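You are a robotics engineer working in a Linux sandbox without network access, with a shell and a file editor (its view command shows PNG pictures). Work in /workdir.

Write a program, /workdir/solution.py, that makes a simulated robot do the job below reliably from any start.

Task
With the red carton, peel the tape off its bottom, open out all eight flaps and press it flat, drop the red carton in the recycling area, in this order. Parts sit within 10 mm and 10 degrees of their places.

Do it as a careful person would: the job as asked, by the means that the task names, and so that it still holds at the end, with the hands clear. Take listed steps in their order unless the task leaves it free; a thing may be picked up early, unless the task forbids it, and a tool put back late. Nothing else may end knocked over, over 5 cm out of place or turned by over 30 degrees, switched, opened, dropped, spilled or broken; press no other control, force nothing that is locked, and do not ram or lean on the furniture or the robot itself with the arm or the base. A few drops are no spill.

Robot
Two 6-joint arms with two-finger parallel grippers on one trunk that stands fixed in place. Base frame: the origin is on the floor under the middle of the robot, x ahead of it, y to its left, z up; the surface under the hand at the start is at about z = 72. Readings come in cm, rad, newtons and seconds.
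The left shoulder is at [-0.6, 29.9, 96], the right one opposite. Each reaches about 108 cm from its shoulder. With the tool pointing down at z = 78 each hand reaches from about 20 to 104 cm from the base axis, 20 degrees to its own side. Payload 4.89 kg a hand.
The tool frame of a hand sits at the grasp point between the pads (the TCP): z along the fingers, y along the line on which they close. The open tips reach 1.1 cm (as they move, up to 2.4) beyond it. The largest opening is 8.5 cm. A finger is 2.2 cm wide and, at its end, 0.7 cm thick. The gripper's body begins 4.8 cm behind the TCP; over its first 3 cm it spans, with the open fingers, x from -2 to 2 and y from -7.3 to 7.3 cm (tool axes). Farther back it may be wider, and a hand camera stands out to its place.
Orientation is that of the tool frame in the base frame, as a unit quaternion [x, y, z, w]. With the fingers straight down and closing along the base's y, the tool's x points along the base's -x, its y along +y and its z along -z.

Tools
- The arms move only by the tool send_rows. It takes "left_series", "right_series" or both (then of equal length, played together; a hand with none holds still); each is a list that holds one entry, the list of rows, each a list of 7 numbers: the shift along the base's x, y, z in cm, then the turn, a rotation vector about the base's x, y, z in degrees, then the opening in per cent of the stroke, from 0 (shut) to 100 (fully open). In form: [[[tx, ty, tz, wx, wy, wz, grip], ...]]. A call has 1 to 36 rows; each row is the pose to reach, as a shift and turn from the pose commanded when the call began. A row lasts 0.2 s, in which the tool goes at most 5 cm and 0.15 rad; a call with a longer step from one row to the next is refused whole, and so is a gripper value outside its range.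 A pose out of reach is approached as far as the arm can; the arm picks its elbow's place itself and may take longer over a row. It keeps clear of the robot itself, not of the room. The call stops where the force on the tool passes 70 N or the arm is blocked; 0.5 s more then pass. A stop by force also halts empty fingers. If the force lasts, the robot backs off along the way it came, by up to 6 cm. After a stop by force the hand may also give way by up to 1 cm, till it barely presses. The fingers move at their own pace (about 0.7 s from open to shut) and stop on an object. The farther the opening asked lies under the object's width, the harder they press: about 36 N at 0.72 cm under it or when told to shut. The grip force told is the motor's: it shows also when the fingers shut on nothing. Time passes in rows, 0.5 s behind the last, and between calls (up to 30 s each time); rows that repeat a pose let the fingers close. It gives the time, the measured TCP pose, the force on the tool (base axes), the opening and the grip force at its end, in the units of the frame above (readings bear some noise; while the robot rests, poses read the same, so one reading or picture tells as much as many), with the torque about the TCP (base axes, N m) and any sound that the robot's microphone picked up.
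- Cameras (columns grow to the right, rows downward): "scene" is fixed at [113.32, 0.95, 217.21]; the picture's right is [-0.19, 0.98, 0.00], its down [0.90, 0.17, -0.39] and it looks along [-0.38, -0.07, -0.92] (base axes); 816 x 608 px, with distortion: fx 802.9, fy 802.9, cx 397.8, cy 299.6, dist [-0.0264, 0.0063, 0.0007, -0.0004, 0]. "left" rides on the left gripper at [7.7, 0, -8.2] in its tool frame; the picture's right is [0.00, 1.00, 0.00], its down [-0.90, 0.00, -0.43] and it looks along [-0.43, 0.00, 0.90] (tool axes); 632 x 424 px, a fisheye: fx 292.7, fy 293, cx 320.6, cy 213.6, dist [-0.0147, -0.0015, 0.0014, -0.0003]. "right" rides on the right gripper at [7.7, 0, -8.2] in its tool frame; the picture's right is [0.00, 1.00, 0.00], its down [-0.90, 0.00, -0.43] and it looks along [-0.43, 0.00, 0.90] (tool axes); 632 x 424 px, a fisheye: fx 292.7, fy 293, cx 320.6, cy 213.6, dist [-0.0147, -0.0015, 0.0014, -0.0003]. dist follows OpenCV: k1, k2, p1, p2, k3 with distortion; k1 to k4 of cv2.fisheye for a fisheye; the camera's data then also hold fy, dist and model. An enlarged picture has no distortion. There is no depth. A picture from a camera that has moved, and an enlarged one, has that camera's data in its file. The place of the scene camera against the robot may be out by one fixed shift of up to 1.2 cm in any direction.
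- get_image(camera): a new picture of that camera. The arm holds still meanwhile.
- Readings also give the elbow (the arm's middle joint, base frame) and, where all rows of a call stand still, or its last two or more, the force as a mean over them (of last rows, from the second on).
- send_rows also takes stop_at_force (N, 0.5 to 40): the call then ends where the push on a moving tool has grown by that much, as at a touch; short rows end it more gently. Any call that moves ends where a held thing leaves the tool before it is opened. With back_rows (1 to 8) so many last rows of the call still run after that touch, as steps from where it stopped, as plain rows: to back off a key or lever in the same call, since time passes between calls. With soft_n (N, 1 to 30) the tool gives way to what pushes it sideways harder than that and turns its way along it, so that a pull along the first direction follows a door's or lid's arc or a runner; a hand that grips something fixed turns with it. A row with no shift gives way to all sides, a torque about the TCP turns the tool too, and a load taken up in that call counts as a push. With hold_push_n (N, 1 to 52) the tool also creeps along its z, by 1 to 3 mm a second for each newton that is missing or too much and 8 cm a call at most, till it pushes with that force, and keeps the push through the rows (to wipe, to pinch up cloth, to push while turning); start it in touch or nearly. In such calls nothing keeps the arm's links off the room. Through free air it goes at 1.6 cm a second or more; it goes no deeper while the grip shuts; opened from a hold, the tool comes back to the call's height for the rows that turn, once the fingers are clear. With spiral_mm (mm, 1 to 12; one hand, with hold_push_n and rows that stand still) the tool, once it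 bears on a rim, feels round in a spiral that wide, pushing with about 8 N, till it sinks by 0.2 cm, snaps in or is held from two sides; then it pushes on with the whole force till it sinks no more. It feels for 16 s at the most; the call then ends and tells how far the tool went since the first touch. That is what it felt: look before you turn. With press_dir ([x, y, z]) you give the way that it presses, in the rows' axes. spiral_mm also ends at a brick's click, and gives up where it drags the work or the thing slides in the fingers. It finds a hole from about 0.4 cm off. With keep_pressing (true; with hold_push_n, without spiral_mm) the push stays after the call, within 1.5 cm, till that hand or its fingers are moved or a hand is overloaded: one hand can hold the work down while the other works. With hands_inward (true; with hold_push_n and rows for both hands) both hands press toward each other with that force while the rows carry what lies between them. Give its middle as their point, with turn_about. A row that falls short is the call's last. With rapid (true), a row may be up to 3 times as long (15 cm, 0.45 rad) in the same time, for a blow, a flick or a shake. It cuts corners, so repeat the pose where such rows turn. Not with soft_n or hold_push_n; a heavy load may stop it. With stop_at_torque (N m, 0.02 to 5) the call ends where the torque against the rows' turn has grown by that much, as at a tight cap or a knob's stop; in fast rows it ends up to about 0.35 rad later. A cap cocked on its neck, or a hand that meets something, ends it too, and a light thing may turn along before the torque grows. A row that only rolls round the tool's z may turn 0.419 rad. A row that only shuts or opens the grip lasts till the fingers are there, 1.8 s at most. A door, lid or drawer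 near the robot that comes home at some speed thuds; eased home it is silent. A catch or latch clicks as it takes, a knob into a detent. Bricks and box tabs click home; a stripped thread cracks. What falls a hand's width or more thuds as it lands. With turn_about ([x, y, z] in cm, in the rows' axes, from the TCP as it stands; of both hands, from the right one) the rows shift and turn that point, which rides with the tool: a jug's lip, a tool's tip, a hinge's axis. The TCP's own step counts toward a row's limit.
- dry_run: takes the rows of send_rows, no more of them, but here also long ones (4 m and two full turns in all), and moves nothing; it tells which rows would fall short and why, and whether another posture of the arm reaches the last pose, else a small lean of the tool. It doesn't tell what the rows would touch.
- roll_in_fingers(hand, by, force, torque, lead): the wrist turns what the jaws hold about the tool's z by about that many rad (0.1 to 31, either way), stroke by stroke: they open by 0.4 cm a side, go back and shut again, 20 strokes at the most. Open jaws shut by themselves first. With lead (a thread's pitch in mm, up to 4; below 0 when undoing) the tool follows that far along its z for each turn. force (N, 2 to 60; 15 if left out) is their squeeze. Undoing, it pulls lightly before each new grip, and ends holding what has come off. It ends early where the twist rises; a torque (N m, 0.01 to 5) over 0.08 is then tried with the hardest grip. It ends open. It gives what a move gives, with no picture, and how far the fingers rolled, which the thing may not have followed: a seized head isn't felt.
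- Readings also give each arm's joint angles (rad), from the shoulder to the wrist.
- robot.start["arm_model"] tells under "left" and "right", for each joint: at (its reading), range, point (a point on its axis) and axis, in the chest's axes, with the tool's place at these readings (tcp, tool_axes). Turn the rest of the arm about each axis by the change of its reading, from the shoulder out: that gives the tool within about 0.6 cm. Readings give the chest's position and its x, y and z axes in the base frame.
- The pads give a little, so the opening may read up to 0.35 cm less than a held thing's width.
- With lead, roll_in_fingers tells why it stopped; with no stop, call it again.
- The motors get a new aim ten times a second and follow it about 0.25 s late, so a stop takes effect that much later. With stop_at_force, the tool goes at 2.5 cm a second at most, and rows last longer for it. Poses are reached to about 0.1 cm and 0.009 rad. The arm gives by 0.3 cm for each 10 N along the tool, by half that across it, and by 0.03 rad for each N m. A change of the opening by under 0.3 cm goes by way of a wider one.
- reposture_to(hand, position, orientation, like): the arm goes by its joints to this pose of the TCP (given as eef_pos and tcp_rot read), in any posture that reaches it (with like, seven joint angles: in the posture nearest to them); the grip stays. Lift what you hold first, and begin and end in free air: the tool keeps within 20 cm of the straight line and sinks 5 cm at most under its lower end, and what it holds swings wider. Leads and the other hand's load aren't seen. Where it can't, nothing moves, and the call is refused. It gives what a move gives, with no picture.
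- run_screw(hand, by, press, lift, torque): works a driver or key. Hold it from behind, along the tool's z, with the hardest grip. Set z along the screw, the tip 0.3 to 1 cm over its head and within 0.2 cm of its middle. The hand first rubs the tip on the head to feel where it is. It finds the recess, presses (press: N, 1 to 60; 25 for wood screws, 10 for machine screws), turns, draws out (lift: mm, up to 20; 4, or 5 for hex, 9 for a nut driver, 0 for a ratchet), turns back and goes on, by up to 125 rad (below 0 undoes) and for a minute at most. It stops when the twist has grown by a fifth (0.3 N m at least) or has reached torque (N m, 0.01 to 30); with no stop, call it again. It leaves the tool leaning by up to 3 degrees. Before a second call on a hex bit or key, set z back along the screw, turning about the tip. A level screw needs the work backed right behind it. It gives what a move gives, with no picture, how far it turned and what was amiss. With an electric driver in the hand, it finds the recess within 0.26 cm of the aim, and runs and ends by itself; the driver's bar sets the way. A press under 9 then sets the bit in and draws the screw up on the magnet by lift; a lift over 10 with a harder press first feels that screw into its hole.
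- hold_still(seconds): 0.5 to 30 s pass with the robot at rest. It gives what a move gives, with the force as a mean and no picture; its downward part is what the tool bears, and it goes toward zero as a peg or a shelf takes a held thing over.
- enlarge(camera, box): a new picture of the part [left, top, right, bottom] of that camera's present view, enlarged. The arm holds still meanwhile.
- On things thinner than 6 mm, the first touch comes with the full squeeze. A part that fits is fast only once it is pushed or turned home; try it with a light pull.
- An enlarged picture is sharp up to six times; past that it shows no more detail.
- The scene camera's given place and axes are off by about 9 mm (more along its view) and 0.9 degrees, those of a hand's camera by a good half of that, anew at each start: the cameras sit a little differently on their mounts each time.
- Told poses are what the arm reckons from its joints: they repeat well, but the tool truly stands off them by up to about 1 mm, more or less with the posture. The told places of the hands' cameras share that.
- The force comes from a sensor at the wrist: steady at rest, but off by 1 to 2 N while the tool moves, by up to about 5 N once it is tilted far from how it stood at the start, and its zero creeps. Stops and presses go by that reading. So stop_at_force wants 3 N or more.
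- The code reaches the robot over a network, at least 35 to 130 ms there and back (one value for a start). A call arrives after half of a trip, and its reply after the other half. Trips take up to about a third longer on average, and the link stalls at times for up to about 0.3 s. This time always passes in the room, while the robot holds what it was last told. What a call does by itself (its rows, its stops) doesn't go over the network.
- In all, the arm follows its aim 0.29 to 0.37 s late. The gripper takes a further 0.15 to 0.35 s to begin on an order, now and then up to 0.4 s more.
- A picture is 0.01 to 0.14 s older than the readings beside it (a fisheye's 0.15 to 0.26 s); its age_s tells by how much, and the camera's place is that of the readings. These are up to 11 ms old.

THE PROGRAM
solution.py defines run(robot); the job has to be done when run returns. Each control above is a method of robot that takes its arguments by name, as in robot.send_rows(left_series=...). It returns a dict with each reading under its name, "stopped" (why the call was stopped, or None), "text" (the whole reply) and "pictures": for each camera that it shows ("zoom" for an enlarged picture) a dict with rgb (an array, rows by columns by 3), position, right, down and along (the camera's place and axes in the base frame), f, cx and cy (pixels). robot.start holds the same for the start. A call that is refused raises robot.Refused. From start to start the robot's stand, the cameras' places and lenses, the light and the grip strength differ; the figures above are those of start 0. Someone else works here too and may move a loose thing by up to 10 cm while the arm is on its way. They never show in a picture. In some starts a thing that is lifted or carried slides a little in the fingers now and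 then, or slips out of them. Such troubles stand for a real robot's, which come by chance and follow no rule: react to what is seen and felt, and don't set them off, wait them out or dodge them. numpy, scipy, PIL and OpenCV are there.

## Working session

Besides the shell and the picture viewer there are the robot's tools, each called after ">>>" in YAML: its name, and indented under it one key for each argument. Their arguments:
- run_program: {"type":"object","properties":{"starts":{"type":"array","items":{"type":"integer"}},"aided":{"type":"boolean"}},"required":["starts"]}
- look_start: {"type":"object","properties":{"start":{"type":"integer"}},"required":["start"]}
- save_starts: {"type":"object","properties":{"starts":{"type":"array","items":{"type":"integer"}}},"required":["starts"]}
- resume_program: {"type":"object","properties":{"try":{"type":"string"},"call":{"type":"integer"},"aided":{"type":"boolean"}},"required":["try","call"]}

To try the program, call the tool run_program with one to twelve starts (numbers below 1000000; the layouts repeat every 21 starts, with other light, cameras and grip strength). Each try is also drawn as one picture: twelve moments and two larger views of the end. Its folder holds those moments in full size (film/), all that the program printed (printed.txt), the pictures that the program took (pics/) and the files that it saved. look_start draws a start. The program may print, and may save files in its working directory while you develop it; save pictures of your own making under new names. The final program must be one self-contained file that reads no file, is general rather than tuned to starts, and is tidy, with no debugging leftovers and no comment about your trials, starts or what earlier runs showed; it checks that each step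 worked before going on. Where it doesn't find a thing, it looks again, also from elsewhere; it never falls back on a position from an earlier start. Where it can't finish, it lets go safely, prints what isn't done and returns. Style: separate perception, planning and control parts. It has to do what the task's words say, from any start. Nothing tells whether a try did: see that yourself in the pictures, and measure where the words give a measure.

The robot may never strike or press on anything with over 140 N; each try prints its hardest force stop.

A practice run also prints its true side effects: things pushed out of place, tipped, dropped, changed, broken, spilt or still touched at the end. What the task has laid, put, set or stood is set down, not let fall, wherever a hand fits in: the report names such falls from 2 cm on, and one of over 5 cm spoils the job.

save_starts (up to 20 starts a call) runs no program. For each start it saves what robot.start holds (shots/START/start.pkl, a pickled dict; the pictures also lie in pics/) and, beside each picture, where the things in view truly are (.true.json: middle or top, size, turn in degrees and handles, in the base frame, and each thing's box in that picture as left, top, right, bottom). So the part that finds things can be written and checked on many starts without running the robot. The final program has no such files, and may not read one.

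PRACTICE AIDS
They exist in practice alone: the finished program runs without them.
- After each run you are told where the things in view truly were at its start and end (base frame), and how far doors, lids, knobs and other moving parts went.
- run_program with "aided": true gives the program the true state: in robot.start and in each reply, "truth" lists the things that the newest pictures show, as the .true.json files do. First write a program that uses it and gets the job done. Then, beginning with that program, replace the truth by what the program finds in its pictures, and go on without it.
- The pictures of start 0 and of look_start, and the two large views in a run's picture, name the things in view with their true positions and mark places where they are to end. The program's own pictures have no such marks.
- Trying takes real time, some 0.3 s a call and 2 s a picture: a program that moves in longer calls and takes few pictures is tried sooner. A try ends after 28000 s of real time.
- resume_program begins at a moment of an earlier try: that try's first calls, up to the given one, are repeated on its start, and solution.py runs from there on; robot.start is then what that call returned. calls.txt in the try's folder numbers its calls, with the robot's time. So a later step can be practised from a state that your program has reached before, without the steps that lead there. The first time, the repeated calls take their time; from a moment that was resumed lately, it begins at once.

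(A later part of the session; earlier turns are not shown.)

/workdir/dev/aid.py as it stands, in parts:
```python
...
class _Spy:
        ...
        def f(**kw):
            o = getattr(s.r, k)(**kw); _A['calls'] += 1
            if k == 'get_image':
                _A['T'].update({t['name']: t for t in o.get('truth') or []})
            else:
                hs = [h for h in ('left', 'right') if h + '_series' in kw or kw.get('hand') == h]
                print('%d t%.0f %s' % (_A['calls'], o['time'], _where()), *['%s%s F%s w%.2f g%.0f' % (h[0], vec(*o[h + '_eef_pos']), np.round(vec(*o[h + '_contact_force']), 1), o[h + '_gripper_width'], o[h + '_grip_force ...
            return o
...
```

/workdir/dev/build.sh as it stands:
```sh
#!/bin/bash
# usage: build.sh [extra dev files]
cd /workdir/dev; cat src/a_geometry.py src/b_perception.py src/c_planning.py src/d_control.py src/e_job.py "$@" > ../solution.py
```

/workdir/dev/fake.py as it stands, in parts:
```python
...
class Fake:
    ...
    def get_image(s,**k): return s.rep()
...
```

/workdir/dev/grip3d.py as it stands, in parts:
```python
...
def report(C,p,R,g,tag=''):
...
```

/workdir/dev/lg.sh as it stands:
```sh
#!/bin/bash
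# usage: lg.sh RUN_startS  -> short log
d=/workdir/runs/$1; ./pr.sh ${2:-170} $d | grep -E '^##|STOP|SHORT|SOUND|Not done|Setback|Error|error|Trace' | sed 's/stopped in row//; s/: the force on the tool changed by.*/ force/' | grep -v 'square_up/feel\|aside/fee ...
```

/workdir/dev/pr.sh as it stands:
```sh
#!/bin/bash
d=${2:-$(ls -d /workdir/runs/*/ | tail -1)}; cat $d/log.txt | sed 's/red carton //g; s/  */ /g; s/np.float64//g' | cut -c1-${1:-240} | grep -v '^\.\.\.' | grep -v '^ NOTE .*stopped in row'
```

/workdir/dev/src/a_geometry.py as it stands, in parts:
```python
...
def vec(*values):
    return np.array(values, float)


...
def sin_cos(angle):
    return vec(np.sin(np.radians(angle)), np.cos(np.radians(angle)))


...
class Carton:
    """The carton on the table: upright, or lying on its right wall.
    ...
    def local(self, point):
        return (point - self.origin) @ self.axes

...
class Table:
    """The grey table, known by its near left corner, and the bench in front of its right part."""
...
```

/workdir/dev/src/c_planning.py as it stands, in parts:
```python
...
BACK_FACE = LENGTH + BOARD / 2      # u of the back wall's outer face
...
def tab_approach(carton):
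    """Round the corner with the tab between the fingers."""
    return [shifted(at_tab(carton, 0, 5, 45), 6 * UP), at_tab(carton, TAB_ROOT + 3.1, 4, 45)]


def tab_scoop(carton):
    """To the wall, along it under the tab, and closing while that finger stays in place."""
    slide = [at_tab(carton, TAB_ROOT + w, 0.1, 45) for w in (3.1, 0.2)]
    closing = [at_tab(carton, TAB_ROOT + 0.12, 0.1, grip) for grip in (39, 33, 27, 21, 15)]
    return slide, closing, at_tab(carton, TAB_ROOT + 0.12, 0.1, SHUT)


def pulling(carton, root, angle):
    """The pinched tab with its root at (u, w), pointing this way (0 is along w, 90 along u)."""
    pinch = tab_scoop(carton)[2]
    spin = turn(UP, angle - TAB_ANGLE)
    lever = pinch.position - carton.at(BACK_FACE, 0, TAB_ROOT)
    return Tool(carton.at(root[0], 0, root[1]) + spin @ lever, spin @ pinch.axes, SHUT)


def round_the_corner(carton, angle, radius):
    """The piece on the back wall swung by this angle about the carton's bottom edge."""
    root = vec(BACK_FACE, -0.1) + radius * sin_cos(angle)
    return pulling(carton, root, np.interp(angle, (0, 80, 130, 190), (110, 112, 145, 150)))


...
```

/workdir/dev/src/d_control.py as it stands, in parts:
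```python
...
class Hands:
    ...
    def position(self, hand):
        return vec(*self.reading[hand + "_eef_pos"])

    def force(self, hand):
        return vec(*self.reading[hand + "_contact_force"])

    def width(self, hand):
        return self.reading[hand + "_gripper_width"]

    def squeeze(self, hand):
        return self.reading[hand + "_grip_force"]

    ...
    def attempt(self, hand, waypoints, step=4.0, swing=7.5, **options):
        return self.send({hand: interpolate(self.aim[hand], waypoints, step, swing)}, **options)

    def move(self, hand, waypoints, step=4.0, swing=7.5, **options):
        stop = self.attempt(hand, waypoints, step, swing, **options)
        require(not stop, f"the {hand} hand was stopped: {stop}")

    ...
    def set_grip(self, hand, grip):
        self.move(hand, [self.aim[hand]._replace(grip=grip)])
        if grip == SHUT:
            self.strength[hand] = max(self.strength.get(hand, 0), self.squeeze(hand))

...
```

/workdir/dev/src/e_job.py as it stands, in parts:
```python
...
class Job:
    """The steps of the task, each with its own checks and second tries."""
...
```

```bash
cd /workdir/dev; ./lg.sh 028_start20 200 | tail -42; ./pr.sh 150 /workdir/runs/028_start20 | grep -n open_flap | head -60
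```

```text
## after square_up model (72.46,-18.04,139.4)L sh0 true (72.16,-18.65,137.0)L sh-0 tilt0 z72.0 Tb-30 Tl-20 Br90 Bb90 Bl90 tape [68.8, -27.6, 81.8] 0.5
77 t141 peel_tape/put_tape_aside r[ 52.67 -91.95 74.66] F[-0.7 -0.1 1.4] w0.03 g17 STOP  8 (right hand) force
## after put_tape_aside model (72.46,-18.04,139.4)L sh0 true (72.19,-18.78,137.0)L sh-1 tilt0 z72.0 Tr48 Tb-29 Tl-15 Bf90 Br84 Bb90 Bl84 tape [60.7, -78.3, 74.4] 3.0
## see07 flap bottom left -0.97 (72.19,-18.78,137.0)L sh-1 Tf-54 Tr48 Tb-29 Tl-14 Bf90 Br84 Bb90 Bl84
## see08 flap bottom left 0.75 (72.19,-18.78,137.0)L sh-1 Tf-54 Tr48 Tb-29 Tl-11 Bf90 Br82 Bb93 Bl-4
## see09 flap bottom right -0.88 (72.19,-18.78,137.0)L sh-1 Tf-54 Tr48 Tb-29 Tl-11 Bf90 Br82 Bb93 Bl-4
## see10 flap bottom right 0.93 (72.19,-18.78,137.0)L sh-1 Tf-54 Tr47 Tb-29 Tl-6 Bf90 Br10 Bb97 Bl-4
## see11 flap bottom front -0.72 (72.19,-18.78,137.0)L sh-1 Tf-54 Tr47 Tb-29 Tl-6 Bf90 Br10 Bb97 Bl-4
## see12 flap bottom front -0.68 (72.19,-18.68,137.0)L sh-1 Tf-54 Tr47 Tb-29 Tl-1 Bf120 Br11 Bb104 Bl-5
## see13 flap bottom front -0.75 (72.19,-18.68,137.0)L sh-1 Tf-54 Tr46 Tb-29 Tl3 Bf100 Br11 Bb117 Bl-5
## see14 flap bottom front -0.77 (72.19,-18.68,137.0)L sh-1 Tf-54 Tr46 Tb-29 Tl7 Bf101 Br12 Bb117 Bl-5
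## see15 flap bottom front -0.75 (72.19,-18.68,137.0)L sh-1 Tf-54 Tr46 Tb-29 Tl10 Bf101 Br12 Bb116 Bl-5
## see16 flap bottom front -0.73 (72.19,-18.68,137.0)L sh-1 Tf-54 Tr45 Tb-29 Tl13 Bf102 Br13 Bb116 Bl-5
Setback in open_flaps: the bottom front flap did not open
## see17 flap bottom left 0.69 (72.19,-18.68,137.0)L sh-1 Tf-54 Tr45 Tb-29 Tl14 Bf101 Br13 Bb116 Bl-4
## see18 flap bottom right 0.81 (72.19,-18.68,137.0)L sh-1 Tf-54 Tr45 Tb-29 Tl14 Bf101 Br13 Bb116 Bl-4
## see19 flap bottom front -0.72 (72.19,-18.68,137.0)L sh-1 Tf-54 Tr45 Tb-29 Tl14 Bf101 Br13 Bb115 Bl-4
## see20 flap bottom front -0.77 (72.19,-18.68,137.0)L sh-1 Tf-54 Tr45 Tb-29 Tl16 Bf102 Br13 Bb114 Bl-5
## see21 flap bottom front -0.76 (72.19,-18.68,137.0)L sh-1 Tf-54 Tr44 Tb-29 Tl17 Bf102 Br14 Bb117 Bl-5
## see22 flap bottom front -0.72 (72.19,-18.68,137.0)L sh-1 Tf-54 Tr44 Tb-28 Tl18 Bf102 Br14 Bb117 Bl-5
## see23 flap bottom front -0.71 (72.19,-18.68,137.4)L sh-1 Tf-54 Tr44 Tb-28 Tl18 Bf102 Br14 Bb117 Bl-5
## see24 flap bottom front -0.73 (72.19,-18.68,137.4)L sh-1 Tf-54 Tr44 Tb-28 Tl19 Bf102 Br14 Bb117 Bl-5
Setback in open_flaps: the bottom front flap did not open
## see25 flap bottom left 0.70 (72.19,-18.68,137.4)L sh-1 Tf-54 Tr43 Tb-28 Tl20 Bf102 Br14 Bb117 Bl-4
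## see26 flap bottom right 0.71 (72.19,-18.68,137.4)L sh-1 Tf-54 Tr43 Tb-28 Tl20 Bf101 Br14 Bb116 Bl-4
## see27 flap bottom front -0.71 (72.19,-18.68,137.4)L sh-1 Tf-54 Tr43 Tb-28 Tl20 Bf101 Br14 Bb116 Bl-4
## see28 flap bottom front -0.74 (72.19,-18.68,137.4)L sh-1 Tf-54 Tr43 Tb-28 Tl20 Bf102 Br14 Bb115 Bl-5
## see29 flap bottom front -0.77 (72.19,-18.68,137.4)L sh-1 Tf-54 Tr43 Tb-28 Tl21 Bf102 Br14 Bb117 Bl-5
## see30 flap bottom front -0.73 (72.19,-18.68,137.4)L sh-1 Tf-54 Tr43 Tb-28 Tl21 Bf102 Br14 Bb117 Bl-5
## see31 flap bottom front -0.72 (72.19,-18.68,137.4)L sh-1 Tf-54 Tr42 Tb-28 Tl22 Bf102 Br15 Bb117 Bl-5
## see32 flap bottom front -0.70 (72.19,-18.68,137.4)L sh-1 Tf-54 Tr42 Tb-28 Tl22 Bf102 Br15 Bb117 Bl-5
Setback in open_flaps: the bottom front flap did not open
## see33 flap bottom left 0.66 (72.19,-18.68,137.4)L sh-1 Tf-54 Tr42 Tb-28 Tl22 Bf102 Br15 Bb116 Bl-4
## see34 flap bottom right 0.68 (72.19,-18.68,137.4)L sh-1 Tf-54 Tr42 Tb-28 Tl22 Bf102 Br15 Bb116 Bl-4
## see35 flap bottom front -0.70 (72.19,-18.68,137.4)L sh-1 Tf-54 Tr42 Tb-28 Tl22 Bf102 Br15 Bb116 Bl-4
## see36 flap bottom front -0.74 (72.19,-18.68,137.4)L sh-1 Tf-54 Tr42 Tb-28 Tl22 Bf102 Br15 Bb114 Bl-5
## see37 flap bottom front -0.73 (72.19,-18.68,137.4)L sh-1 Tf-54 Tr41 Tb-28 Tl22 Bf102 Br15 Bb117 Bl-5
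## see38 flap bottom front -0.73 (72.19,-18.68,137.4)L sh-1 Tf-54 Tr41 Tb-28 Tl23 Bf102 Br15 Bb117 Bl-5
## see39 flap bottom front -0.73 (72.19,-18.68,137.4)L sh-1 Tf-54 Tr41 Tb-28 Tl23 Bf102 Br15 Bb117 Bl-5
## see40 flap bottom front -0.72 (72.19,-18.68,137.4)L sh-1 Tf-54 Tr40 Tb-28 Tl23 Bf102 Br15 Bb117 Bl-5
Setback in open_flaps: the bottom front flap did not open
Not done: opening the bottom flaps; folding the carton; pressing it flat; carrying it to the recycling area; placing it wholly inside that area
76:82 t150 open_flaps/travel r[ 59.37 -36.87 91.78] F[-0.4 0.9 0.5] w8.53 g0 
77:83 t151 open_flaps/is_open r[ 59.38 -36.89 91.8 ] F[-0.2 1.1 0.5] w8.53 g0 
79:85 t155 open_flaps/open_flap r[ 51.41 -19.41 82.55] F[-0.4 0.5 1. ] w8.53 g0 
80:86 t158 open_flaps/open_flap r[ 54.32 -22.36 82.93] F[-1.2 0.2 0.5] w8.53 g0 
81:87 t165 open_flaps/open_flap r[ 59.32 -36.85 101.78] F[-0.6 1. 0.4] w8.53 g0 
82:88 t166 open_flaps/open_flap/is_open r[ 59.31 -36.79 91.81] F[-0.9 0.6 0.2] w8.53 g0 
84:90 t167 open_flaps/is_open r[ 59.36 -36.8 91.78] F[-0.5 0.7 -0.1] w8.53 g0 
86:92 t171 open_flaps/open_flap r[ 51.38 -19.44 81.08] F[-1.1 -0.1 0.6] w8.53 g0 
87:93 t175 open_flaps/open_flap r[ 54.27 -22.39 80.8 ] F[-0.6 0. 0.2] w8.53 g0 
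88:94 t182 open_flaps/open_flap r[ 59.36 -36.89 101.78] F[-0.7 1.7 0. ] w8.53 g0 
89:95 t183 open_flaps/open_flap/is_open r[ 59.34 -36.81 91.8 ] F[-0.5 1.1 0.4] w8.53 g0 
91:97 t184 open_flaps/is_open r[ 59.39 -36.82 91.77] F[-0.7 1.1 -0.4] w8.53 g0 
93:99 t188 open_flaps/open_flap r[ 73.53 -29.13 78.38] F[-3. 1.8 0. ] w8.53 g0 
94:100 t194 open_flaps/open_flap r[ 60.49 -36.73 82.47] F[-0.5 0.8 -0.1] w8.53 g0 
95:101 t196 open_flaps/open_flap/is_open r[ 59.34 -36.85 91.78] F[-0.5 0.8 -1. ] w8.53 g0 
97:103 t200 open_flaps/open_flap r[ 75.7 -26.59 78.43] F[-3.8 1.8 0. ] w8.55 g0 
98:104 t206 open_flaps/open_flap r[ 60.51 -36.75 82.41] F[-0.9 0.6 -0.5] w8.53 g0 
99:105 t208 open_flaps/open_flap/is_open r[ 59.35 -36.83 91.77] F[-0.3 0.8 -0.9] w8.53 g0 
101:107 t212 open_flaps/open_flap r[ 75.71 -26.57 78.37] F[-4.1 1.8 -0.1] w8.55 g0 
102:108 t218 open_flaps/open_flap r[ 60.55 -36.73 82.45] F[-0.1 0.5 -0.6] w8.53 g0 
103:109 t220 open_flaps/open_flap/is_open r[ 59.39 -36.81 91.79] F[-0.6 0.6 -0.6] w8.53 g0 
105:111 t224 open_flaps/open_flap r[ 75.65 -26.54 78.43] F[-4. 2. -0.2] w8.53 g0 
106:112 t230 open_flaps/open_flap r[ 60.5 -36.68 82.45] F[-1. 0.8 -0.2] w8.53 g0 
107:113 t232 open_flaps/open_flap/is_open r[ 59.38 -36.86 91.77] F[-0.5 1. -0.7] w8.53 g0 
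109:115 t236 open_flaps/open_flap r[ 75.67 -26.57 78.38] F[-4. 1.6 -0.5] w8.55 g0 
110:116 t242 open_flaps/open_flap r[ 60.44 -36.71 82.42] F[-0.8 1. -0.4] w8.53 g0 
111:117 t244 open_flaps/open_flap/is_open r[ 59.33 -36.88 91.74] F[-0.6 0.4 -0.7] w8.53 g0 
113:Setback in open_flaps: the bottom front flap did not open
116:121 t251 open_flaps/travel r[ 59.35 -36.75 91.87] F[-0.4 0.2 0. ] w8.53 g0 
117:122 t252 open_flaps/is_open r[ 59.36 -36.71 91.83] F[-1. 0.3 -0.1] w8.53 g0 
119:124 t253 open_flaps/is_open r[ 59.36 -36.71 91.84] F[-0.4 0.4 -0.5] w8.53 g0 
121:126 t254 open_flaps/is_open r[ 59.36 -36.71 91.84] F[-1. 0.6 -0.4] w8.53 g0 
123:128 t258 open_flaps/open_flap r[ 73.56 -29.05 78.5 ] F[-2.7 1.9 0.2] w8.53 g0 
124:129 t264 open_flaps/open_flap r[ 60.51 -36.61 82.45] F[-0.7 0.5 0. ] w8.53 g0 
125:130 t265 open_flaps/open_flap/is_open r[ 59.34 -36.69 91.88] F[-0.5 1. -1.1] w8.53 g0 
127:132 t270 open_flaps/open_flap r[ 75.7 -26.47 78.46] F[-4.1 2. -0.9] w8.55 g0 
128:133 t276 open_flaps/open_flap r[ 60.52 -36.64 82.48] F[-0.9 -0.3 -0.3] w8.53 g0 
129:134 t277 open_flaps/open_flap/is_open r[ 59.34 -36.81 91.81] F[-0.6 0.7 -0.5] w8.53 g0 
131:136 t282 open_flaps/open_flap r[ 75.72 -26.47 78.44] F[-4.1 1.3 -0.2] w8.55 g0 
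132:137 t288 open_flaps/open_flap r[ 60.44 -36.63 82.5 ] F[-0.2 0.4 0.1] w8.53 g0 
133:138 t289 open_flaps/open_flap/is_open r[ 59.37 -36.81 91.89] F[-0.8 0.4 -0.1] w8.53 g0 
135:140 t294 open_flaps/open_flap r[ 75.69 -26.45 78.46] F[-3.3 2. -0.5] w8.53 g0 
136:141 t300 open_flaps/open_flap r[ 60.5 -36.62 82.45] F[-0.8 0.6 -0.1] w8.53 g0 
137:142 t301 open_flaps/open_flap/is_open r[ 59.41 -36.76 91.88] F[-0.6 0.5 -0.1] w8.53 g0 
139:144 t306 open_flaps/open_flap r[ 75.71 -26.48 78.5 ] F[-3.3 1.8 -0.7] w8.53 g0 
140:145 t312 open_flaps/open_flap r[ 60.48 -36.61 82.48] F[-0.9 0.8 -0.2] w8.53 g0 
141:146 t313 open_flaps/open_flap/is_open r[ 59.36 -36.71 91.87] F[-1.2 1.3 -0.2] w8.53 g0 
143:Setback in open_flaps: the bottom front flap did not open
146:150 t320 open_flaps/travel r[ 59.25 -36.82 91.78] F[-0.5 0.5 0.2] w8.53 g0 
147:151 t321 open_flaps/is_open r[ 59.32 -36.86 91.74] F[-1. 1. 0.3] w8.53 g0 
149:153 t322 open_flaps/is_open r[ 59.32 -36.86 91.75] F[-1. 0.6 0.4] w8.53 g0 
151:155 t324 open_flaps/is_open r[ 59.32 -36.86 91.75] F[-0.7 0.8 0.1] w8.53 g0 
153:157 t328 open_flaps/open_flap r[ 73.53 -29.12 78.45] F[-2.7 0.6 -0.1] w8.53 g0 
154:158 t333 open_flaps/open_flap r[ 60.47 -36.72 82.41] F[-1.5 0. 0.1] w8.53 g0 
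155:159 t335 open_flaps/open_flap/is_open r[ 59.32 -36.86 91.78] F[-0.7 0.4 -0.6] w8.53 g0 
157:161 t340 open_flaps/open_flap r[ 75.65 -26.59 78.4 ] F[-4.2 1.9 -0.5] w8.55 g0 
158:162 t346 open_flaps/open_flap r[ 60.44 -36.69 82.44] F[-1.3 0.4 0.1] w8.53 g0 
159:163 t347 open_flaps/open_flap/is_open r[ 59.36 -36.83 91.74] F[-0.7 0.4 -0.2] w8.53 g0 
161:165 t352 open_flaps/open_flap r[ 75.68 -26.53 78.38] F[-4.4 1.8 0.7] w8.55 g0 
162:166 t358 open_flaps/open_flap r[ 60.45 -36.73 82.39] F[-1. 0.4 0.5] w8.53 g0 
```

```bash
cd /workdir/runs; for d in 026* 027* 028*; do echo "$d $(grep 'after square_up' $d/log.txt | head -1 | sed 's/.*model (\([^)]*\)).*true (\([^)]*\)).*/\1 | \2/') :: $(grep -E 'flap bottom (front|back)' $d/log.txt | head -6 | sed 's/.*Bf/Bf/; s/Br[-0-9]* //; s/ Bl[-0-9]*//' | tr '\n' ';')"; done; cat /workdir/dev/fk.py; cat /workdir/dev/grip3d.py
```

```text
026_start0  :: 
026_start1  :: 
026_start2  :: 
027_start3 67.34,-16.56,137.4 | 67.10,-16.70,137.0 :: Bf90 Bb92;Bf-5 Bb103;Bf-5 Bb103;Bf-3 Bb-5;
027_start4 66.23,-6.18,137.0 | 66.00,-6.30,137.0 :: Bf90 Bb90;Bf-5 Bb103;Bf-5 Bb103;Bf-4 Bb-5;
027_start5 73.18,-16.73,136.1 | 73.10,-16.60,137.0 :: Bf90 Bb90;Bf-5 Bb102;Bf-5 Bb102;Bf-4 Bb-4;
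027_start6 67.75,-16.65,137.4 | 67.50,-16.80,137.0 :: Bf90 Bb90;Bf-5 Bb104;Bf-5 Bb104;Bf-3 Bb-5;Bf-2 Bb0;Bf-2 Bb0;
027_start7 66.95,-6.25,133.4 | 67.10,-5.60,137.0 :: Bf92 Bb92;Bf-3 Bb102;Bf-3 Bb102;Bf-1 Bb-5;
027_start8 73.60,-16.31,137.0 | 73.40,-16.40,137.0 :: Bf91 Bb92;Bf-5 Bb103;Bf-5 Bb103;Bf-3 Bb-5;
028_start10 66.62,-9.28,137.0 | 66.40,-9.30,137.0 :: Bf90 Bb92;Bf-5 Bb103;Bf-5 Bb103;Bf-4 Bb-5;
028_start11 74.01,-18.01,135.4 | 73.90,-17.70,137.0 :: Bf91 Bb91;Bf-5 Bb101;Bf-5 Bb101;Bf-4 Bb-5;
028_start12 68.76,-19.05,137.0 | 68.66,-19.15,137.0 :: Bf90 Bb96;Bf-5 Bb103;Bf-5 Bb103;Bf-4 Bb-5;
028_start13 66.83,-8.59,137.4 | 66.60,-8.70,137.0 :: Bf90 Bb92;Bf-5 Bb104;Bf-5 Bb104;Bf-4 Bb-5;
028_start14 74.40,-18.75,137.0 | 74.20,-18.80,137.0 :: Bf90 Bb94;Bf-5 Bb103;Bf-5 Bb103;Bf-4 Bb-5;
028_start15 74.54,-18.48,137.0 | 74.30,-18.50,137.0 :: 
028_start16 72.95,-18.53,136.8 | 72.76,-18.55,137.0 :: Bf90 Bb90;Bf-5 Bb102;Bf-5 Bb102;Bf-4 Bb-5;
028_start17 73.04,-18.44,137.9 | 72.85,-18.75,137.0 :: Bf90 Bb98;Bf-5 Bb104;Bf-5 Bb104;Bf-4 Bb-5;
028_start18 73.27,-19.75,135.7 | 73.20,-19.50,137.0 :: Bf90 Bb91;Bf-5 Bb102;Bf-5 Bb102;Bf-4 Bb-5;
028_start19 72.83,-18.51,137.0 | 72.60,-18.60,137.0 :: Bf91 Bb97;Bf-5 Bb103;Bf-5 Bb103;Bf-4 Bb-5;
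028_start20 72.46,-18.04,139.4 | 72.16,-18.65,137.0 :: Bf90 Bb97;Bf120 Bb104;Bf100 Bb117;Bf101 Bb117;Bf101 Bb116;Bf102 Bb116;
028_start9 69.16,-19.26,137.4 | 68.90,-19.40,137.0 :: Bf90 Bb90;Bf-5 Bb102;Bf-5 Bb102;Bf-4 Bb-4;
import fake,sys,numpy as np
from fake import Fake
ns={'__name__':'sol'}; import types; m=types.ModuleType('sol'); sys.modules['sol']=m; ns=m.__dict__
SRC=(''.join(open('/workdir/dev/src/'+f).read() for f in('a_geometry.py','b_perception.py','c_planning.py','d_control.py','e_job.py'))); exec(SRC,ns)
g=m; vec=g.vec
def go(st,d=(0,0,0),verbose=False,e=(0,0,0),retry=False):
    exec(SRC,ns)
    f=Fake(st,verbose); off=f.off; f.start['stopped']=None
    J,H=g.Job,g.Hands
    def see(s,cams,shapes,flaps):
        if s.carton is None: return g.Carton(72.23+off[0]+d[0],-20.35+off[1]+d[1],2.8+d[2]).bent({'top left':27})
        return s.carton.bent({k:0 for k in g.BOTTOM_FLAPS if flaps==g.BOTTOM_FLAPS})
    J.see=see; H.photo=lambda s,c:None; g.find_table=lambda p:g.Table(vec(59.5,39.5,72)+off); g.red_spot=lambda p,h:vec(72+d[0],-20+d[1],80)+off
    H.clamp=lambda s,h,t:(s.move(h,[t._replace(grip=0)]),0.5)[1]; H.width=lambda s,h:8.54 if not hasattr(s,'aim') or len(s.aim)<2 else 0.3
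    def feel(s,h,goal,force,step):
        if force==4: goal=goal._replace(position=(goal.position+s.aim[h].position)/2)
        s.attempt(h,[goal],step); return force==4
    H.feel=feel
    S={'pin':False,'seen':{}}
    J.pinned=lambda s:S['pin']
    hd=J.hold_down; J.hold_down=lambda s:(setattr(s,'carton',s.carton.moved(e[:2],e[2])),hd(s),S.update(pin=True))
    def fo(p,c,n):
        S['seen'][n]=S['seen'].get(n,0)+1; return S['seen'][n]>(2 if retry else 1)
    g.flap_openness=fo
    tk=J.take_across; J.take_across=lambda s,a,b:(setattr(H,'width',lambda s,h:0.7),tk(s,a,b))[1]
    o=f.send_rows
    def sr(**k):
        import traceback,io,contextlib
        b=io.StringIO()
        with contextlib.redirect_stdout(b): r=o(**k)
        if b.getvalue(): print('/'.join('%s:%d'%(x.name,x.lineno) for x in traceback.extract_stack() if x.filename=='<string>' and x.name not in('send','attempt','move','run'))[-34:].ljust(34),b.getvalue().strip())
        return r
    f.send_rows=sr; g.run(f); print('time',round(f.t),'calls',f.n)
if __name__=='__main__':
    for st in sys.argv[1:]: print('START',st); go(int(st))
from L import *
def boxpts(x,poly,step=0.25):
    import cv2
    poly=np.array(poly,float); lo,hi=poly.min(0),poly.max(0)
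    Y,Zz=np.meshgrid(np.linspace(lo[0],hi[0],int((hi[0]-lo[0])/step)+2),np.linspace(lo[1],hi[1],int((hi[1]-lo[1])/step)+2))
    P=[(y,z) for y,z in zip(Y.ravel(),Zz.ravel()) if cv2.pointPolygonTest(poly.astype(np.float32),(float(y),float(z)),True)>-0.01]
    return np.array([(a,y,z) for a in np.linspace(-x,x,int(2*x/step)+2) for y,z in P])
def gripper(g):
    q=np.interp(g,[0,50,100],[0.8,0.42,0]); c,s=np.cos(q),np.sin(q)
    sh=A(3.7*c-4.4*s-3.7,3.7*s+4.4*c-4.4); o={}
    d=A(3.06+3.15*c+0.38*s,5.49-13.8+3.15*s-0.38*c); f=A(6.82,-3.96)+sh
    parts={'pad':(1.1,A([4.27,-2.6],[4.97,-2.6],[4.97,1.1],[4.27,1.1])+sh),
      'fol':(1.35,A([4.4,-2.6],[5.6,-2.2],[7.3,-3.6],[7.3,-4.5],[4.6,-3.9])+sh),
      'coup':(1.1,[f+(.55,0),f-(.55,0),d-(.55,.5),d+(.6,-.5),d+(.6,.3)]),
      'spr':(1.95,[A(0.9,-7.3),A(1.8,-8.1),A(5.4,-3.7)+sh,A(4.6,-2.9)+sh])}
    for n,(x,poly) in parts.items():
        P=boxpts(x,poly,0.2 if n=='pad' else 0.4); o[n+'+']=P; o[n+'-']=P*[1,-1,1]
    a=np.linspace(0,2*np.pi,30)
    o['base']=np.array([(3.75*np.cos(t)*min(1,(-z-4.5)/3.5),4.3*np.sin(t),z) for t in a for z in np.arange(-6.3,-14,-.6)])
    o['wrist']=np.array([(4.3*np.cos(t),4.3*np.sin(t),z) for t in a for z in np.arange(-14,-29,-.8)])
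    o['cam']=A(7.7,0,-8.2)+np.array([(x,y,z) for x in np.linspace(-3,2,6) for y in np.linspace(-2.3,2.3,6) for z in np.linspace(-3,1,5)])
    return o
_G={}
def report(C,p,R,g,tag=''):
    G=_G.setdefault(g,None) or gripper(g); _G[g]=G
    out=[]; wall=(9,''); tab=(9,'')
    for n,P in G.items():
        Q=(p+P@R.T-C.O)@C.R; u,v,w=Q.T
        for lo,hi in((A(26.35,-9.8,.55),A(26.65,9.8,17.05)),(A(-.15,-9.8,.55),A(.15,9.8,17.05)),(A(0,9.5,.2),A(26.5,9.8,17.4)),(A(0,-9.8,.2),A(26.5,-9.5,17.4))):
            wall=min(wall,(np.linalg.norm(Q-np.clip(Q,lo,hi),axis=1).min(),n))
        tab=min(tab,(v.min()+9.8,n))
        for f,ok,a,b_ in(('U',(u>.15)&(u<26.35),9.65-v,.2-w),('D',(u>.15)&(u<26.35),v+9.65,.2-w),('F',abs(v)<9.35,u,.5-w),('B',abs(v)<9.35,26.5-u,.5-w)):
            r=np.hypot(a,b_); m=ok&(r<9.5)
            if m.any():
                t=np.degrees(np.arctan2(a[m],b_[m])); out.append((f,'%s:%.0f..%.0f(r%.1f)'%(n,t.min(),t.max(),r[m][t.argmin()])))
    return '%s wall %.2f %s tab %.1f %s'%(tag,*wall,*tab),out
def show(C,way,flaps='UD'):
    for k,(p,R,g) in enumerate(way):
        s,out=report(C,p,R,g,str(k)); print(s,'|',' | '.join(f+' '+' '.join(t for ff,t in out if ff==f) for f in flaps))grep: 026_start0/log.txt: No such file or directory
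grep: 026_start0/log.txt: No such file or directory
grep: 026_start1/log.txt: No such file or directory
grep: 026_start1/log.txt: No such file or directory
grep: 026_start2/log.txt: No such file or directory
grep: 026_start2/log.txt: No such file or directory
```

```bash
cd /workdir/dev; cat > exp0.py <<'EOF'

np.set_printoptions(precision=2, suppress=True, linewidth=200)
def tape(robot):
    T = {}
    for c in ('right', 'scene'):
        for t in robot.get_image(camera=c).get('truth') or []:
            if 'tape' in t['name']: T[(t['name'], tuple(t.get('pivot', ())))] = t
    return ' '.join('%s%.0f' % ('tab' if k[0].endswith('tape') else 'p', t['now']) for k, t in T.items() if t['centre'][1] > -24)
def setup(robot, c):
    job = Job(robot); job.carton = c; job.table = Table(vec(64.5, 39.5, 72)); job.hands.strength['right'] = 16
    return job, job.hands
def show(h, c, tag, F0=0):
    F = (F0 - h.force('right')) @ c.axes
    print(tag, 'Fu%.1f Fw%.1f Fv%.1f w%.2f g%.1f' % (F[0], F[2], F[1], h.width('right'), h.squeeze('right')), 'p', c.local(h.position('right')), (h.reading['stopped'] or '')[:60])
EOF
cat > exp.py <<'EOF'
def run(robot):
    c = Carton(74.54, -18.48, 137.0, True); job, h = setup(robot, c)
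    slide, closing, pinch = tab_scoop(c)
    h.move("right", tab_approach(c)); F0 = h.force('right')
    h.move("right", slide[:1], 1.0); h.move("right", slide[1:] + closing, 0.4); show(h, c, 'scoop', F0); print(tape(robot))
    h.move('right', [pinch] * 6); show(h, c, 'clamp', F0); print(tape(robot))
    for g in (10, 4, 25):
        h.set_grip('right', g); show(h, c, 'open%d' % g, F0); h.set_grip('right', 0); show(h, c, 'shut', F0)
    h.set_grip('right', 10); h.set_grip('right', 0);  show(h, c, 'shut', F0)
    for a in (0, 4, 8, 12, 16, 20, 25, 30, 40):
        h.attempt('right', [round_the_corner(c, a, 4.6)] * 2, 0.5); show(h, c, 'a%d' % a, F0); print('    ', tape(robot))
EOF
./build.sh exp0.py exp.py
```

```text
(no output)
```

>>> resume_program:
  try: "028_start15"
  call: 43
  aided: true

```text
start 15: the program crashed; ended at 85 s after 5 calls; force stops 0; side effects: red box left is still touched; red box tape is still touched; picture: runs/029_start15/film.png
truly, at the start (base frame, cm): red carton middle [64.0, -21.0, 80.8], turned -87.0 degrees; recycling area top [93.5, 12.0, 72.0], turned -90.0 degrees; red carton top front flap middle [60.2, -21.2, 91.9], turned to -53.3 degrees (shut 90.0, open 0.0); red carton top right flap middle [77.5, -26.3, 92.4], turned to 51.2 degrees (shut 90.0, open 0.0); red carton top left flap middle [76.9, -12.9, 93.7], turned to 27.4 degrees (shut 90.0, open 0.0); red carton side panel middle [77.7, -30.0, 80.8], turned to -0.0 degrees (shut 0.0, open 88.0); red carton far side panel middle [76.8, -10.8, 80.8], turned to 0.0 degrees (shut 0.0, open 88.0); red carton bottom front flap middle [68.8, -20.8, 72.5], turned to 89.9 degrees (shut 90.0, open 0.0); red carton top back flap middle [92.7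, -19.7, 93.3], turned to -28.7 degrees (shut 90.0, open 0.0); green-marked carton top front flap middle [93.2, -44.0, 95.6], turned to -1.0 degrees (shut 90.0, open 0.0)
truly, at the end (base frame, cm): red carton middle [84.1, -27.5, 81.8], turned 169.0 degrees; recycling area top [93.5, 12.0, 72.0], turned -90.0 degrees; red carton tape middle [60.6, -11.8, 81.8], turned 31.0 degrees; red carton tape length middle [60.0, -14.1, 81.8], turned to 97.1 degrees (shut 0.0, open 165.0); red carton end panel middle [64.5, -9.5, 81.8], turned to 0.0 degrees (shut 0.0, open 88.0); red carton far side panel middle [74.3, -18.5, 91.4], turned to -0.0 degrees (shut 0.0, open 88.0); red carton top left flap middle [83.3, -8.8, 92.8], turned to -16.7 degrees (shut 90.0, open 0.0); red carton top back flap middle [71.3, 1.3, 81.8], turned to -29.9 degrees (shut 90.0, open 0.0); red carton bottom right flap middle [68.5, -24.8, 76.9], turned to 89.9 degrees (shut 90.0, open 0.0); red carton side panel middle [74.3, -18.5, 72.1], turned to -0.0 degrees (shut 0.0, open 88.0); red carton bottom front flap middle [74.9, -30.3, 81.8], turned to 89.9 degrees (shut 90.0, open 0.0); red carton top right flap middle [82.3, -9.9, 75.8], turned to 50.6 degrees (shut 90.0, open 0.0); red carton top front flap middle [94.4, -22.1, 81.8], turned to -55.5 degrees (shut 90.0, open 0.0); green-marked carton top front flap middle [93.2, -44.0, 95.6], turned to -1.0 degrees (shut 90.0, open 0.0); green-marked carton middle [93.3, -44.0, 82.2], turned -94.0 degrees; green-marked carton top left flap middle [106.3, -37.1, 96.0], turned to 3.0 degrees (shut 90.0, open 0.0)
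truly, parts that move: red carton top front flap turns from 90 (shut) to 0 (open) degrees: -53.3 at the start, -55.7 to -53.3 on the way, -55.5 at the end; red carton top right flap turns from 90 (shut) to 0 (open) degrees: 51.2 at the start, 50.6 to 52.3 on the way, 50.6 at the end; red carton top left flap turns from 90 (shut) to 0 (open) degrees: 27.4 at the start, -89.5 to 27.4 on the way, -16.7 at the end; red carton side panel turns from 0 (shut) to 88 (open) degrees: -0 at the start, -0 to -0 on the way, -0 at the end; red carton far side panel turns from 0 (shut) to 88 (open) degrees: 0 at the start, 0 to 0 on the way, -0 at the end; red carton bottom front flap turns from 90 (shut) to 0 (open) degrees: 89.9 at the start, 89.7 to 89.9 on the way, 89.9 at the end; red carton top back flap turns from 90 (shut) to 0 (open) degrees: -28.7 at the start, -30.1 to -28.7 on the way, -29.9 at the end; green-marked carton top front flap turns from 90 (shut) to 0 (open) degrees: -1 at the start, -1 to -1 on the way, -1 at the end
scoop Fu0.0 Fw-0.1 Fv0.3 w1.28 g0.0 p [29.26  0.27  4.72] 
Traceback (most recent call last):
  File "solution.py", line 1247, in run
    h.move("right", slide[:1], 1.0); h.move("right", slide[1:] + closing, 0.4); show(h, c, 'scoop', F0); print(tape(robot))
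                                                                                                               ~~~~^^^^^^^
  File "solution.py", line 1236, in tape
    return ' '.join('%s%.0f' % ('tab' if k[0].endswith('tape') else 'p', t['now']) for k, t in T.items() if t['centre'][1] > -24)
           ~~~~~~~~^^^^^^^^^^^^^^^^^^^^^^^^^^^^^^^^^^^^^^^^^^^^^^^^^^^^^^^^^^^^^^^^^^^^^^^^^^^^^^^^^^^^^^^^^^^^^^^^^^^^^^^^^^^^^^
  File "solution.py", line 1236, in <genexpr>
    return ' '.join('%s%.0f' % ('tab' if k[0].endswith('tape') else 'p', t['now']) for k, t in T.items() if t['centre'][1] > -24)
                                                                         ~^^^^^^^
KeyError: 'now'
```

```bash
cd /workdir/dev; python3 - <<'EOF'
s=open('exp0.py').read()
a=s.index("    return ' '.join"); b=s.index('def setup')
s=s[:a]+"""    c = Carton(74.3, -18.5, 137.0, True)
    return ' '.join('%s%s' % ('%.0f' % t['now'] if 'now' in t else 'tab', c.local(vec(*t.get('centre', t.get('middle'))))[[0, 2]].round(1)) for k, t in T.items() if c.local(vec(*t.get('centre', t.get('middle'))))[0] > 18)
"""+s[b:]
s+="""
def quiet(f):
    def run(robot):
        import contextlib, traceback
        with open('log.txt', 'w') as o, contextlib.redirect_stdout(o):
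            try: f(robot)
            except Exception: print(traceback.format_exc()[-800:])
    return run
"""
open('exp0.py','w').write(s)
EOF
sed -i 's/^def run/@quiet\ndef run/' exp.py; ./build.sh exp0.py exp.py
```

```text
(no output)
```

>>> resume_program:
  try: "028_start15"
  call: 43
  aided: true

```text
start 15: the program ran to its end; ended at 113 s after 43 calls; force stops 0; side effects: red box left is still touched; picture: runs/030_start15/film.png
truly, at the start (base frame, cm): red carton middle [64.0, -21.0, 80.8], turned -87.0 degrees; recycling area top [93.5, 12.0, 72.0], turned -90.0 degrees; red carton top front flap middle [60.2, -21.2, 91.9], turned to -53.3 degrees (shut 90.0, open 0.0); red carton top right flap middle [77.5, -26.3, 92.4], turned to 51.2 degrees (shut 90.0, open 0.0); red carton top left flap middle [76.9, -12.9, 93.7], turned to 27.4 degrees (shut 90.0, open 0.0); red carton side panel middle [77.7, -30.0, 80.8], turned to -0.0 degrees (shut 0.0, open 88.0); red carton far side panel middle [76.8, -10.8, 80.8], turned to 0.0 degrees (shut 0.0, open 88.0); red carton bottom front flap middle [68.8, -20.8, 72.5], turned to 89.9 degrees (shut 90.0, open 0.0); red carton top back flap middle [92.7, -19.7, 93.3], turned to -28.7 degrees (shut 90.0, open 0.0); green-marked carton top front flap middle [93.2, -44.0, 95.6], turned to -1.0 degrees (shut 90.0, open 0.0)
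truly, at the end (base frame, cm): red carton middle [84.1, -27.5, 81.8], turned 170.0 degrees; recycling area top [93.5, 12.0, 72.0], turned -90.0 degrees; red carton tape middle [60.5, -11.9, 81.8], turned 38.0 degrees; red carton tape length middle [60.1, -14.1, 81.8], turned to 104.3 degrees (shut 0.0, open 165.0); red carton far side panel middle [74.4, -18.5, 91.4], turned to -0.0 degrees (shut 0.0, open 88.0); red carton tape length middle [59.9, -17.1, 81.8], turned to -89.6 degrees (shut 0.0, open 165.0); red carton end panel middle [64.6, -9.5, 81.8], turned to 0.0 degrees (shut 0.0, open 88.0); red carton bottom back flap middle [62.5, -18.8, 81.8], turned to 89.9 degrees (shut 90.0, open 0.0); red carton tape length middle [62.7, -19.7, 81.8], turned to -0.8 degrees (shut 0.0, open 165.0); red carton bottom left flap middle [68.5, -24.8, 86.7], turned to 89.9 degrees (shut 90.0, open 0.0); red carton top left flap middle [83.5, -8.7, 92.0], turned to -6.3 degrees (shut 90.0, open 0.0); red carton top back flap middle [71.4, 1.2, 81.8], turned to -29.7 degrees (shut 90.0, open 0.0); red carton bottom right flap middle [68.5, -24.8, 76.9], turned to 89.9 degrees (shut 90.0, open 0.0); red carton side panel middle [74.3, -18.5, 72.1], turned to -0.0 degrees (shut 0.0, open 88.0); red carton top right flap middle [82.3, -9.9, 75.8], turned to 49.6 degrees (shut 90.0, open 0.0); red carton top front flap middle [94.4, -22.1, 81.8], turned to -55.3 degrees (shut 90.0, open 0.0)
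truly, parts that move: red carton top front flap turns from 90 (shut) to 0 (open) degrees: -53.3 at the start, -55.5 to -53.3 on the way, -55.3 at the end; red carton top right flap turns from 90 (shut) to 0 (open) degrees: 51.2 at the start, 49.6 to 51.2 on the way, 49.6 at the end; red carton top left flap turns from 90 (shut) to 0 (open) degrees: 27.4 at the start, -17.7 to 27.4 on the way, -6.3 at the end; red carton side panel turns from 0 (shut) to 88 (open) degrees: -0 at the start, -0 to -0 on the way, -0 at the end; red carton far side panel turns from 0 (shut) to 88 (open) degrees: 0 at the start, 0 to 0 on the way, -0 at the end; red carton bottom front flap turns from 90 (shut) to 0 (open) degrees: 89.9 at the start, 89.9 to 89.9 on the way, 89.9 at the end; red carton top back flap turns from 90 (shut) to 0 (open) degrees: -28.7 at the start, -29.9 to -28.7 on the way, -29.7 at the end; green-marked carton top front flap turns from 90 (shut) to 0 (open) degrees: -1 at the start, -1 to -1 on the way, -1 at the end
```

```bash
cd /workdir/dev; ./pr.sh
```

```text
scoop Fu0.0 Fw-0.3 Fv0.0 w1.28 g0.1 p [29.24 0.28 4.73] 
tab[27.8 4.4] 97[26.7 2.3]
clamp Fu-1.7 Fw5.0 Fv-0.5 w0.03 g11.6 p [29.09 0.31 5.21] 
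70[26.6 2.3]
open10 Fu-0.7 Fw-0.4 Fv0.2 w0.80 g0.1 p [29.09 0.29 5.19] 
shut Fu-0.7 Fw-0.4 Fv0.1 w0.03 g11.8 p [29.09 0.27 5.17] 
open4 Fu-0.3 Fw-0.2 Fv0.1 w0.03 g0.6 p [29.08 0.3 5.17] 
shut Fu-0.3 Fw-0.4 Fv0.0 w0.03 g12.6 p [29.08 0.29 5.17] 
open25 Fu-2.8 Fw0.5 Fv0.6 w2.07 g0.1 p [29.21 0.28 5.21] 
shut Fu-1.1 Fw0.4 Fv0.0 w0.03 g12.1 p [29.13 0.36 5.19] 
shut Fu-0.6 Fw-0.2 Fv0.3 w0.03 g12.3 p [29.1 0.31 5.18] 
a0 Fu-2.4 Fw3.3 Fv0.4 w0.03 g12.0 p [29.07 0.31 3.52] 
 110[26.6 2.3] -90[24.7 0. ]
a4 Fu4.5 Fw2.4 Fv-0.7 w0.03 g12.4 p [29.17 0.31 3.53] 
 109[26.7 2.3] -89[24.7 0. ]
a8 Fu12.4 Fw2.0 Fv0.0 w0.03 g12.3 p [29.24 0.3 3.49] 
 108[26.7 2.3] -88[24.7 0. ]
a12 Fu13.7 Fw1.8 Fv-0.9 w0.03 g12.5 p [29.44 0.27 3.44] 
 108[26.7 2.3] -88[24.7 0. ]
a16 Fu13.9 Fw2.0 Fv-0.3 w0.09 g12.1 p [29.76 0.28 3.36] 
 tab[27.9 4.1] 107[26.7 2.3] -88[24.7 0. ]
a20 Fu13.4 Fw2.2 Fv-0.3 w0.09 g12.0 p [30.08 0.3 3.29] 
 tab[27.9 4.1] 106[26.7 2.3] -88[24.7 0. ]
a25 Fu12.7 Fw-0.3 Fv-0.5 w0.09 g12.6 p [30.51 0.28 3.2 ] 
 tab[27.8 4.2] 104[26.7 2.3] -88[24.7 0. ]
a30 Fu12.0 Fw-2.6 Fv0.0 w0.03 g11.7 p [30.88 0.28 3.05] 
 tab[27.8 4.2] 104[26.7 2.3] -88[24.7 0. ] -1[20.9 0. ]
a40 Fu-0.2 Fw-0.4 Fv0.0 w0.00 g16.0 p [31.88 0.31 2.59] stopped in row 3 (right hand): the held thing left the tool;
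 tab[27.8 4.2] 104[26.6 2.3] -90[24.7 0. ] -1[20.9 0. ]
```

```bash
cd /workdir/dev; cat > cl.py <<'EOF'
import fk,grip3d,numpy as np
g=fk.g
class C_: pass
def cc(c):
    o=C_(); o.O=c.origin; o.R=c.axes; return o
c=g.Carton(74,-18,137,True)
for phi,tab in [(0,70),(0,60),(0,55),(0,50),(0,45),(10,50),(20,50),(20,60),(30,60),(0,120),(0,130),(0,140),(0,150)]:
    root=g.vec(g.BACK_FACE,-0.1)+4.6*g.sin_cos(phi); t=g.pulling(c,root,tab)
    print(phi,tab,grip3d.report(cc(c),t.position,t.axes,0)[0])
EOF
python3 cl.py
cat > exp.py <<'EOF'
@quiet
def run(robot):
    c = Carton(74.54, -18.48, 137.0, True); job, h = setup(robot, c)
    slide, closing, pinch = tab_scoop(c)
    h.move("right", tab_approach(c)); F0 = h.force('right')
    h.move("right", slide[:1], 1.0); h.move("right", slide[1:] + closing, 0.4)
    h.move('right', [pinch] * 6); show(h, c, 'clamp', F0)
    pull = lambda: ((F0 - h.force("right")) @ c.axes)[[0, 2]]
    radius = 4.6
    for a in (0, 0, 3, 6, 9, 12, 16, 20, 25, 30, 40, 50, 60, 70):
        tab = max(62, a + 30)
        h.attempt('right', [pulling(c, vec(BACK_FACE, -0.1) + radius * sin_cos(a), tab)] * 2, 0.5)
        show(h, c, 'a%d r%.2f A%.1f C%.1f' % (a, radius, pull() @ sin_cos(tab), pull() @ sin_cos(tab + 90)), F0); print('    ', tape(robot))
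        radius += np.clip((-5 - pull() @ sin_cos(a)) / 35, -0.2, 0.2)
        if h.width('right') < 0.01: break
EOF
./build.sh exp0.py exp.py
```

```text
0 70  wall 0.07 pad+ tab 7.4 pad+
0 60  wall 0.00 pad+ tab 7.4 pad+
0 55  wall 0.00 pad+ tab 7.4 pad+
0 50  wall 0.00 coup+ tab 7.4 pad+
0 45  wall 0.00 coup+ tab 7.4 pad+
10 50  wall 0.36 coup+ tab 7.4 pad+
20 50  wall 1.13 coup+ tab 7.4 pad+
20 60  wall 1.51 pad+ tab 7.4 pad+
30 60  wall 2.24 pad+ tab 7.4 pad+
0 120  wall 0.00 pad- tab 7.4 pad+
0 130  wall 0.00 fol- tab 7.4 pad+
0 140  wall 0.00 fol- tab 7.4 pad+
0 150  wall 0.00 coup- tab 7.4 pad+
```

>>> resume_program:
  try: "028_start15"
  call: 43
  aided: true

```text
start 15: the program ran to its end; ended at 102 s after 37 calls; force stops 0; side effects: red box left is still touched; picture: runs/031_start15/film.png
truly, at the start (base frame, cm): red carton middle [64.0, -21.0, 80.8], turned -87.0 degrees; recycling area top [93.5, 12.0, 72.0], turned -90.0 degrees; red carton top front flap middle [60.2, -21.2, 91.9], turned to -53.3 degrees (shut 90.0, open 0.0); red carton top right flap middle [77.5, -26.3, 92.4], turned to 51.2 degrees (shut 90.0, open 0.0); red carton top left flap middle [76.9, -12.9, 93.7], turned to 27.4 degrees (shut 90.0, open 0.0); red carton side panel middle [77.7, -30.0, 80.8], turned to -0.0 degrees (shut 0.0, open 88.0); red carton far side panel middle [76.8, -10.8, 80.8], turned to 0.0 degrees (shut 0.0, open 88.0); red carton bottom front flap middle [68.8, -20.8, 72.5], turned to 89.9 degrees (shut 90.0, open 0.0); red carton top back flap middle [92.7, -19.7, 93.3], turned to -28.7 degrees (shut 90.0, open 0.0); green-marked carton top front flap middle [93.2, -44.0, 95.6], turned to -1.0 degrees (shut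 90.0, open 0.0)
truly, at the end (base frame, cm): red carton middle [84.1, -27.5, 81.8], turned 169.0 degrees; recycling area top [93.5, 12.0, 72.0], turned -90.0 degrees; red carton tape length middle [60.0, -14.1, 81.8], turned to 115.8 degrees (shut 0.0, open 165.0); red carton end panel middle [64.5, -9.6, 81.8], turned to 0.0 degrees (shut 0.0, open 88.0); red carton far side panel middle [74.3, -18.5, 91.4], turned to -0.0 degrees (shut 0.0, open 88.0); red carton top left flap middle [83.4, -8.7, 92.5], turned to -13.4 degrees (shut 90.0, open 0.0); red carton top back flap middle [71.3, 1.2, 81.8], turned to -29.7 degrees (shut 90.0, open 0.0); red carton bottom right flap middle [68.5, -24.8, 76.9], turned to 89.9 degrees (shut 90.0, open 0.0); red carton side panel middle [74.3, -18.5, 72.1], turned to -0.0 degrees (shut 0.0, open 88.0); red carton top front flap middle [94.4, -22.1, 81.8], turned to -55.4 degrees (shut 90.0, open 0.0); green-marked carton top front flap middle [93.2, -44.0, 95.6], turned to -1.0 degrees (shut 90.0, open 0.0); green-marked carton middle [93.3, -44.0, 82.2], turned -94.0 degrees; green-marked carton top left flap middle [106.3, -37.1, 96.0], turned to 3.0 degrees (shut 90.0, open 0.0); green-marked carton tape length middle [93.1, -43.9, 72.9], turned to -90.2 degrees (shut 0.0, open 165.0); green-marked carton far side panel middle [106.3, -36.9, 82.2], turned to 0.0 degrees (shut 0.0, open 88.0)
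truly, parts that move: red carton top front flap turns from 90 (shut) to 0 (open) degrees: -53.3 at the start, -55.5 to -53.3 on the way, -55.4 at the end; red carton top right flap turns from 90 (shut) to 0 (open) degrees: 51.2 at the start, 50.5 to 51.2 on the way, 50.5 at the end; red carton top left flap turns from 90 (shut) to 0 (open) degrees: 27.4 at the start, -17.7 to 27.4 on the way, -13.4 at the end; red carton side panel turns from 0 (shut) to 88 (open) degrees: -0 at the start, -0 to -0 on the way, -0 at the end; red carton far side panel turns from 0 (shut) to 88 (open) degrees: 0 at the start, 0 to 0 on the way, -0 at the end; red carton bottom front flap turns from 90 (shut) to 0 (open) degrees: 89.9 at the start, 89.9 to 89.9 on the way, 89.9 at the end; red carton top back flap turns from 90 (shut) to 0 (open) degrees: -28.7 at the start, -29.9 to -28.7 on the way, -29.7 at the end; green-marked carton top front flap turns from 90 (shut) to 0 (open) degrees: -1 at the start, -1 to -1 on the way, -1 at the end
```

```bash
cd /workdir/dev; ./pr.sh
```

```text
clamp Fu-1.9 Fw5.2 Fv-1.4 w0.03 g11.9 p [29.12 0.33 5.23] 
a0 r4.60 A1.2 C-4.6 Fu-1.2 Fw4.6 Fv-1.9 w0.03 g11.7 p [28.96 0.32 5.54] 
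 62[26.6 2.3]
a0 r4.40 A-1.3 C-1.6 Fu-1.9 Fw0.8 Fv-1.2 w0.03 g12.0 p [28.97 0.33 5.52] 
 62[26.6 2.3]
a3 r4.23 A-0.5 C5.2 Fu1.9 Fw-4.8 Fv0.0 w0.03 g12.0 p [29.05 0.34 5.45] 
 62[26.7 2.3]
a6 r4.23 A3.4 C10.5 Fu7.9 Fw-7.6 Fv0.3 w0.09 g12.6 p [29.09 0.35 5.43] 
 62[26.7 2.3]
a9 r4.28 A7.3 C11.3 Fu11.8 Fw-6.6 Fv0.6 w0.09 g12.1 p [29.11 0.34 5.44] 
 62[26.7 2.3]
a12 r4.27 A12.1 C13.7 Fu17.1 Fw-6.4 Fv0.3 w0.09 g12.3 p [29.19 0.35 5.44] 
 62[26.7 2.3]
a16 r4.20 A10.6 C16.2 Fu17.0 Fw-9.4 Fv0.6 w0.24 g14.2 p [29.45 0.39 5.38] 
 tab[27.8 4.9] 68[26.7 2.3]
a20 r4.18 A8.2 C14.7 Fu14.2 Fw-9.1 Fv0.0 w0.41 g16.2 p [29.86 0.39 5.29] 
 tab[27.9 4.7] 77[26.7 2.3]
a25 r4.15 A4.2 C10.6 Fu8.7 Fw-7.4 Fv0.1 w0.41 g16.7 p [30.34 0.4 5.07] 
 tab[28. 4.5] 90[26.7 2.3]
a30 r4.09 A1.1 C2.8 Fu2.3 Fw-2.0 Fv0.5 w0.12 g12.8 p [30.79 0.37 4.65] 
 tab[27.8 4.2] 104[26.7 2.3]
a40 r3.97 A-0.4 C0.2 Fu-0.3 Fw-0.3 Fv0.4 w0.00 g16.3 p [31.23 0.33 4.2 ] stopped in row 4 (right hand): the held thing left the tool;
 116[26.7 2.3]
```

```bash
cd /workdir/dev; cat > exp.py <<'EOF'
@quiet
def run(robot):
    c = Carton(74.54, -18.48, 137.0, True); job, h = setup(robot, c)
    slide, closing, pinch = tab_scoop(c)
    h.move("right", tab_approach(c)); F0 = h.force('right')
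    h.move("right", slide[:1], 1.0); h.move("right", slide[1:] + closing, 0.4)
    h.move('right', [pinch] * 6); show(h, c, 'clamp', F0)
    pull = lambda: ((F0 - h.force("right")) @ c.axes)[[0, 2]]
    radius = 4.6
    for a in (0, 0, 3, 6, 8, 10, 12, 14, 16, 20, 25, 30, 40, 50, 60, 70):
        tab = 120 + a * 0.5
        h.attempt('right', [pulling(c, vec(BACK_FACE, -0.1) + radius * sin_cos(a), tab)] * 2, 0.5)
        show(h, c, 'a%d r%.2f A%.1f C%.1f' % (a, radius, pull() @ sin_cos(tab), pull() @ sin_cos(tab + 90)), F0); print('    ', tape(robot))
        radius += np.clip((6 - pull() @ sin_cos(a)) / 45, -0.2, 0.2)
        if h.width('right') < 0.01: break
EOF
./build.sh exp0.py exp.py
```

```text
(no output)
```

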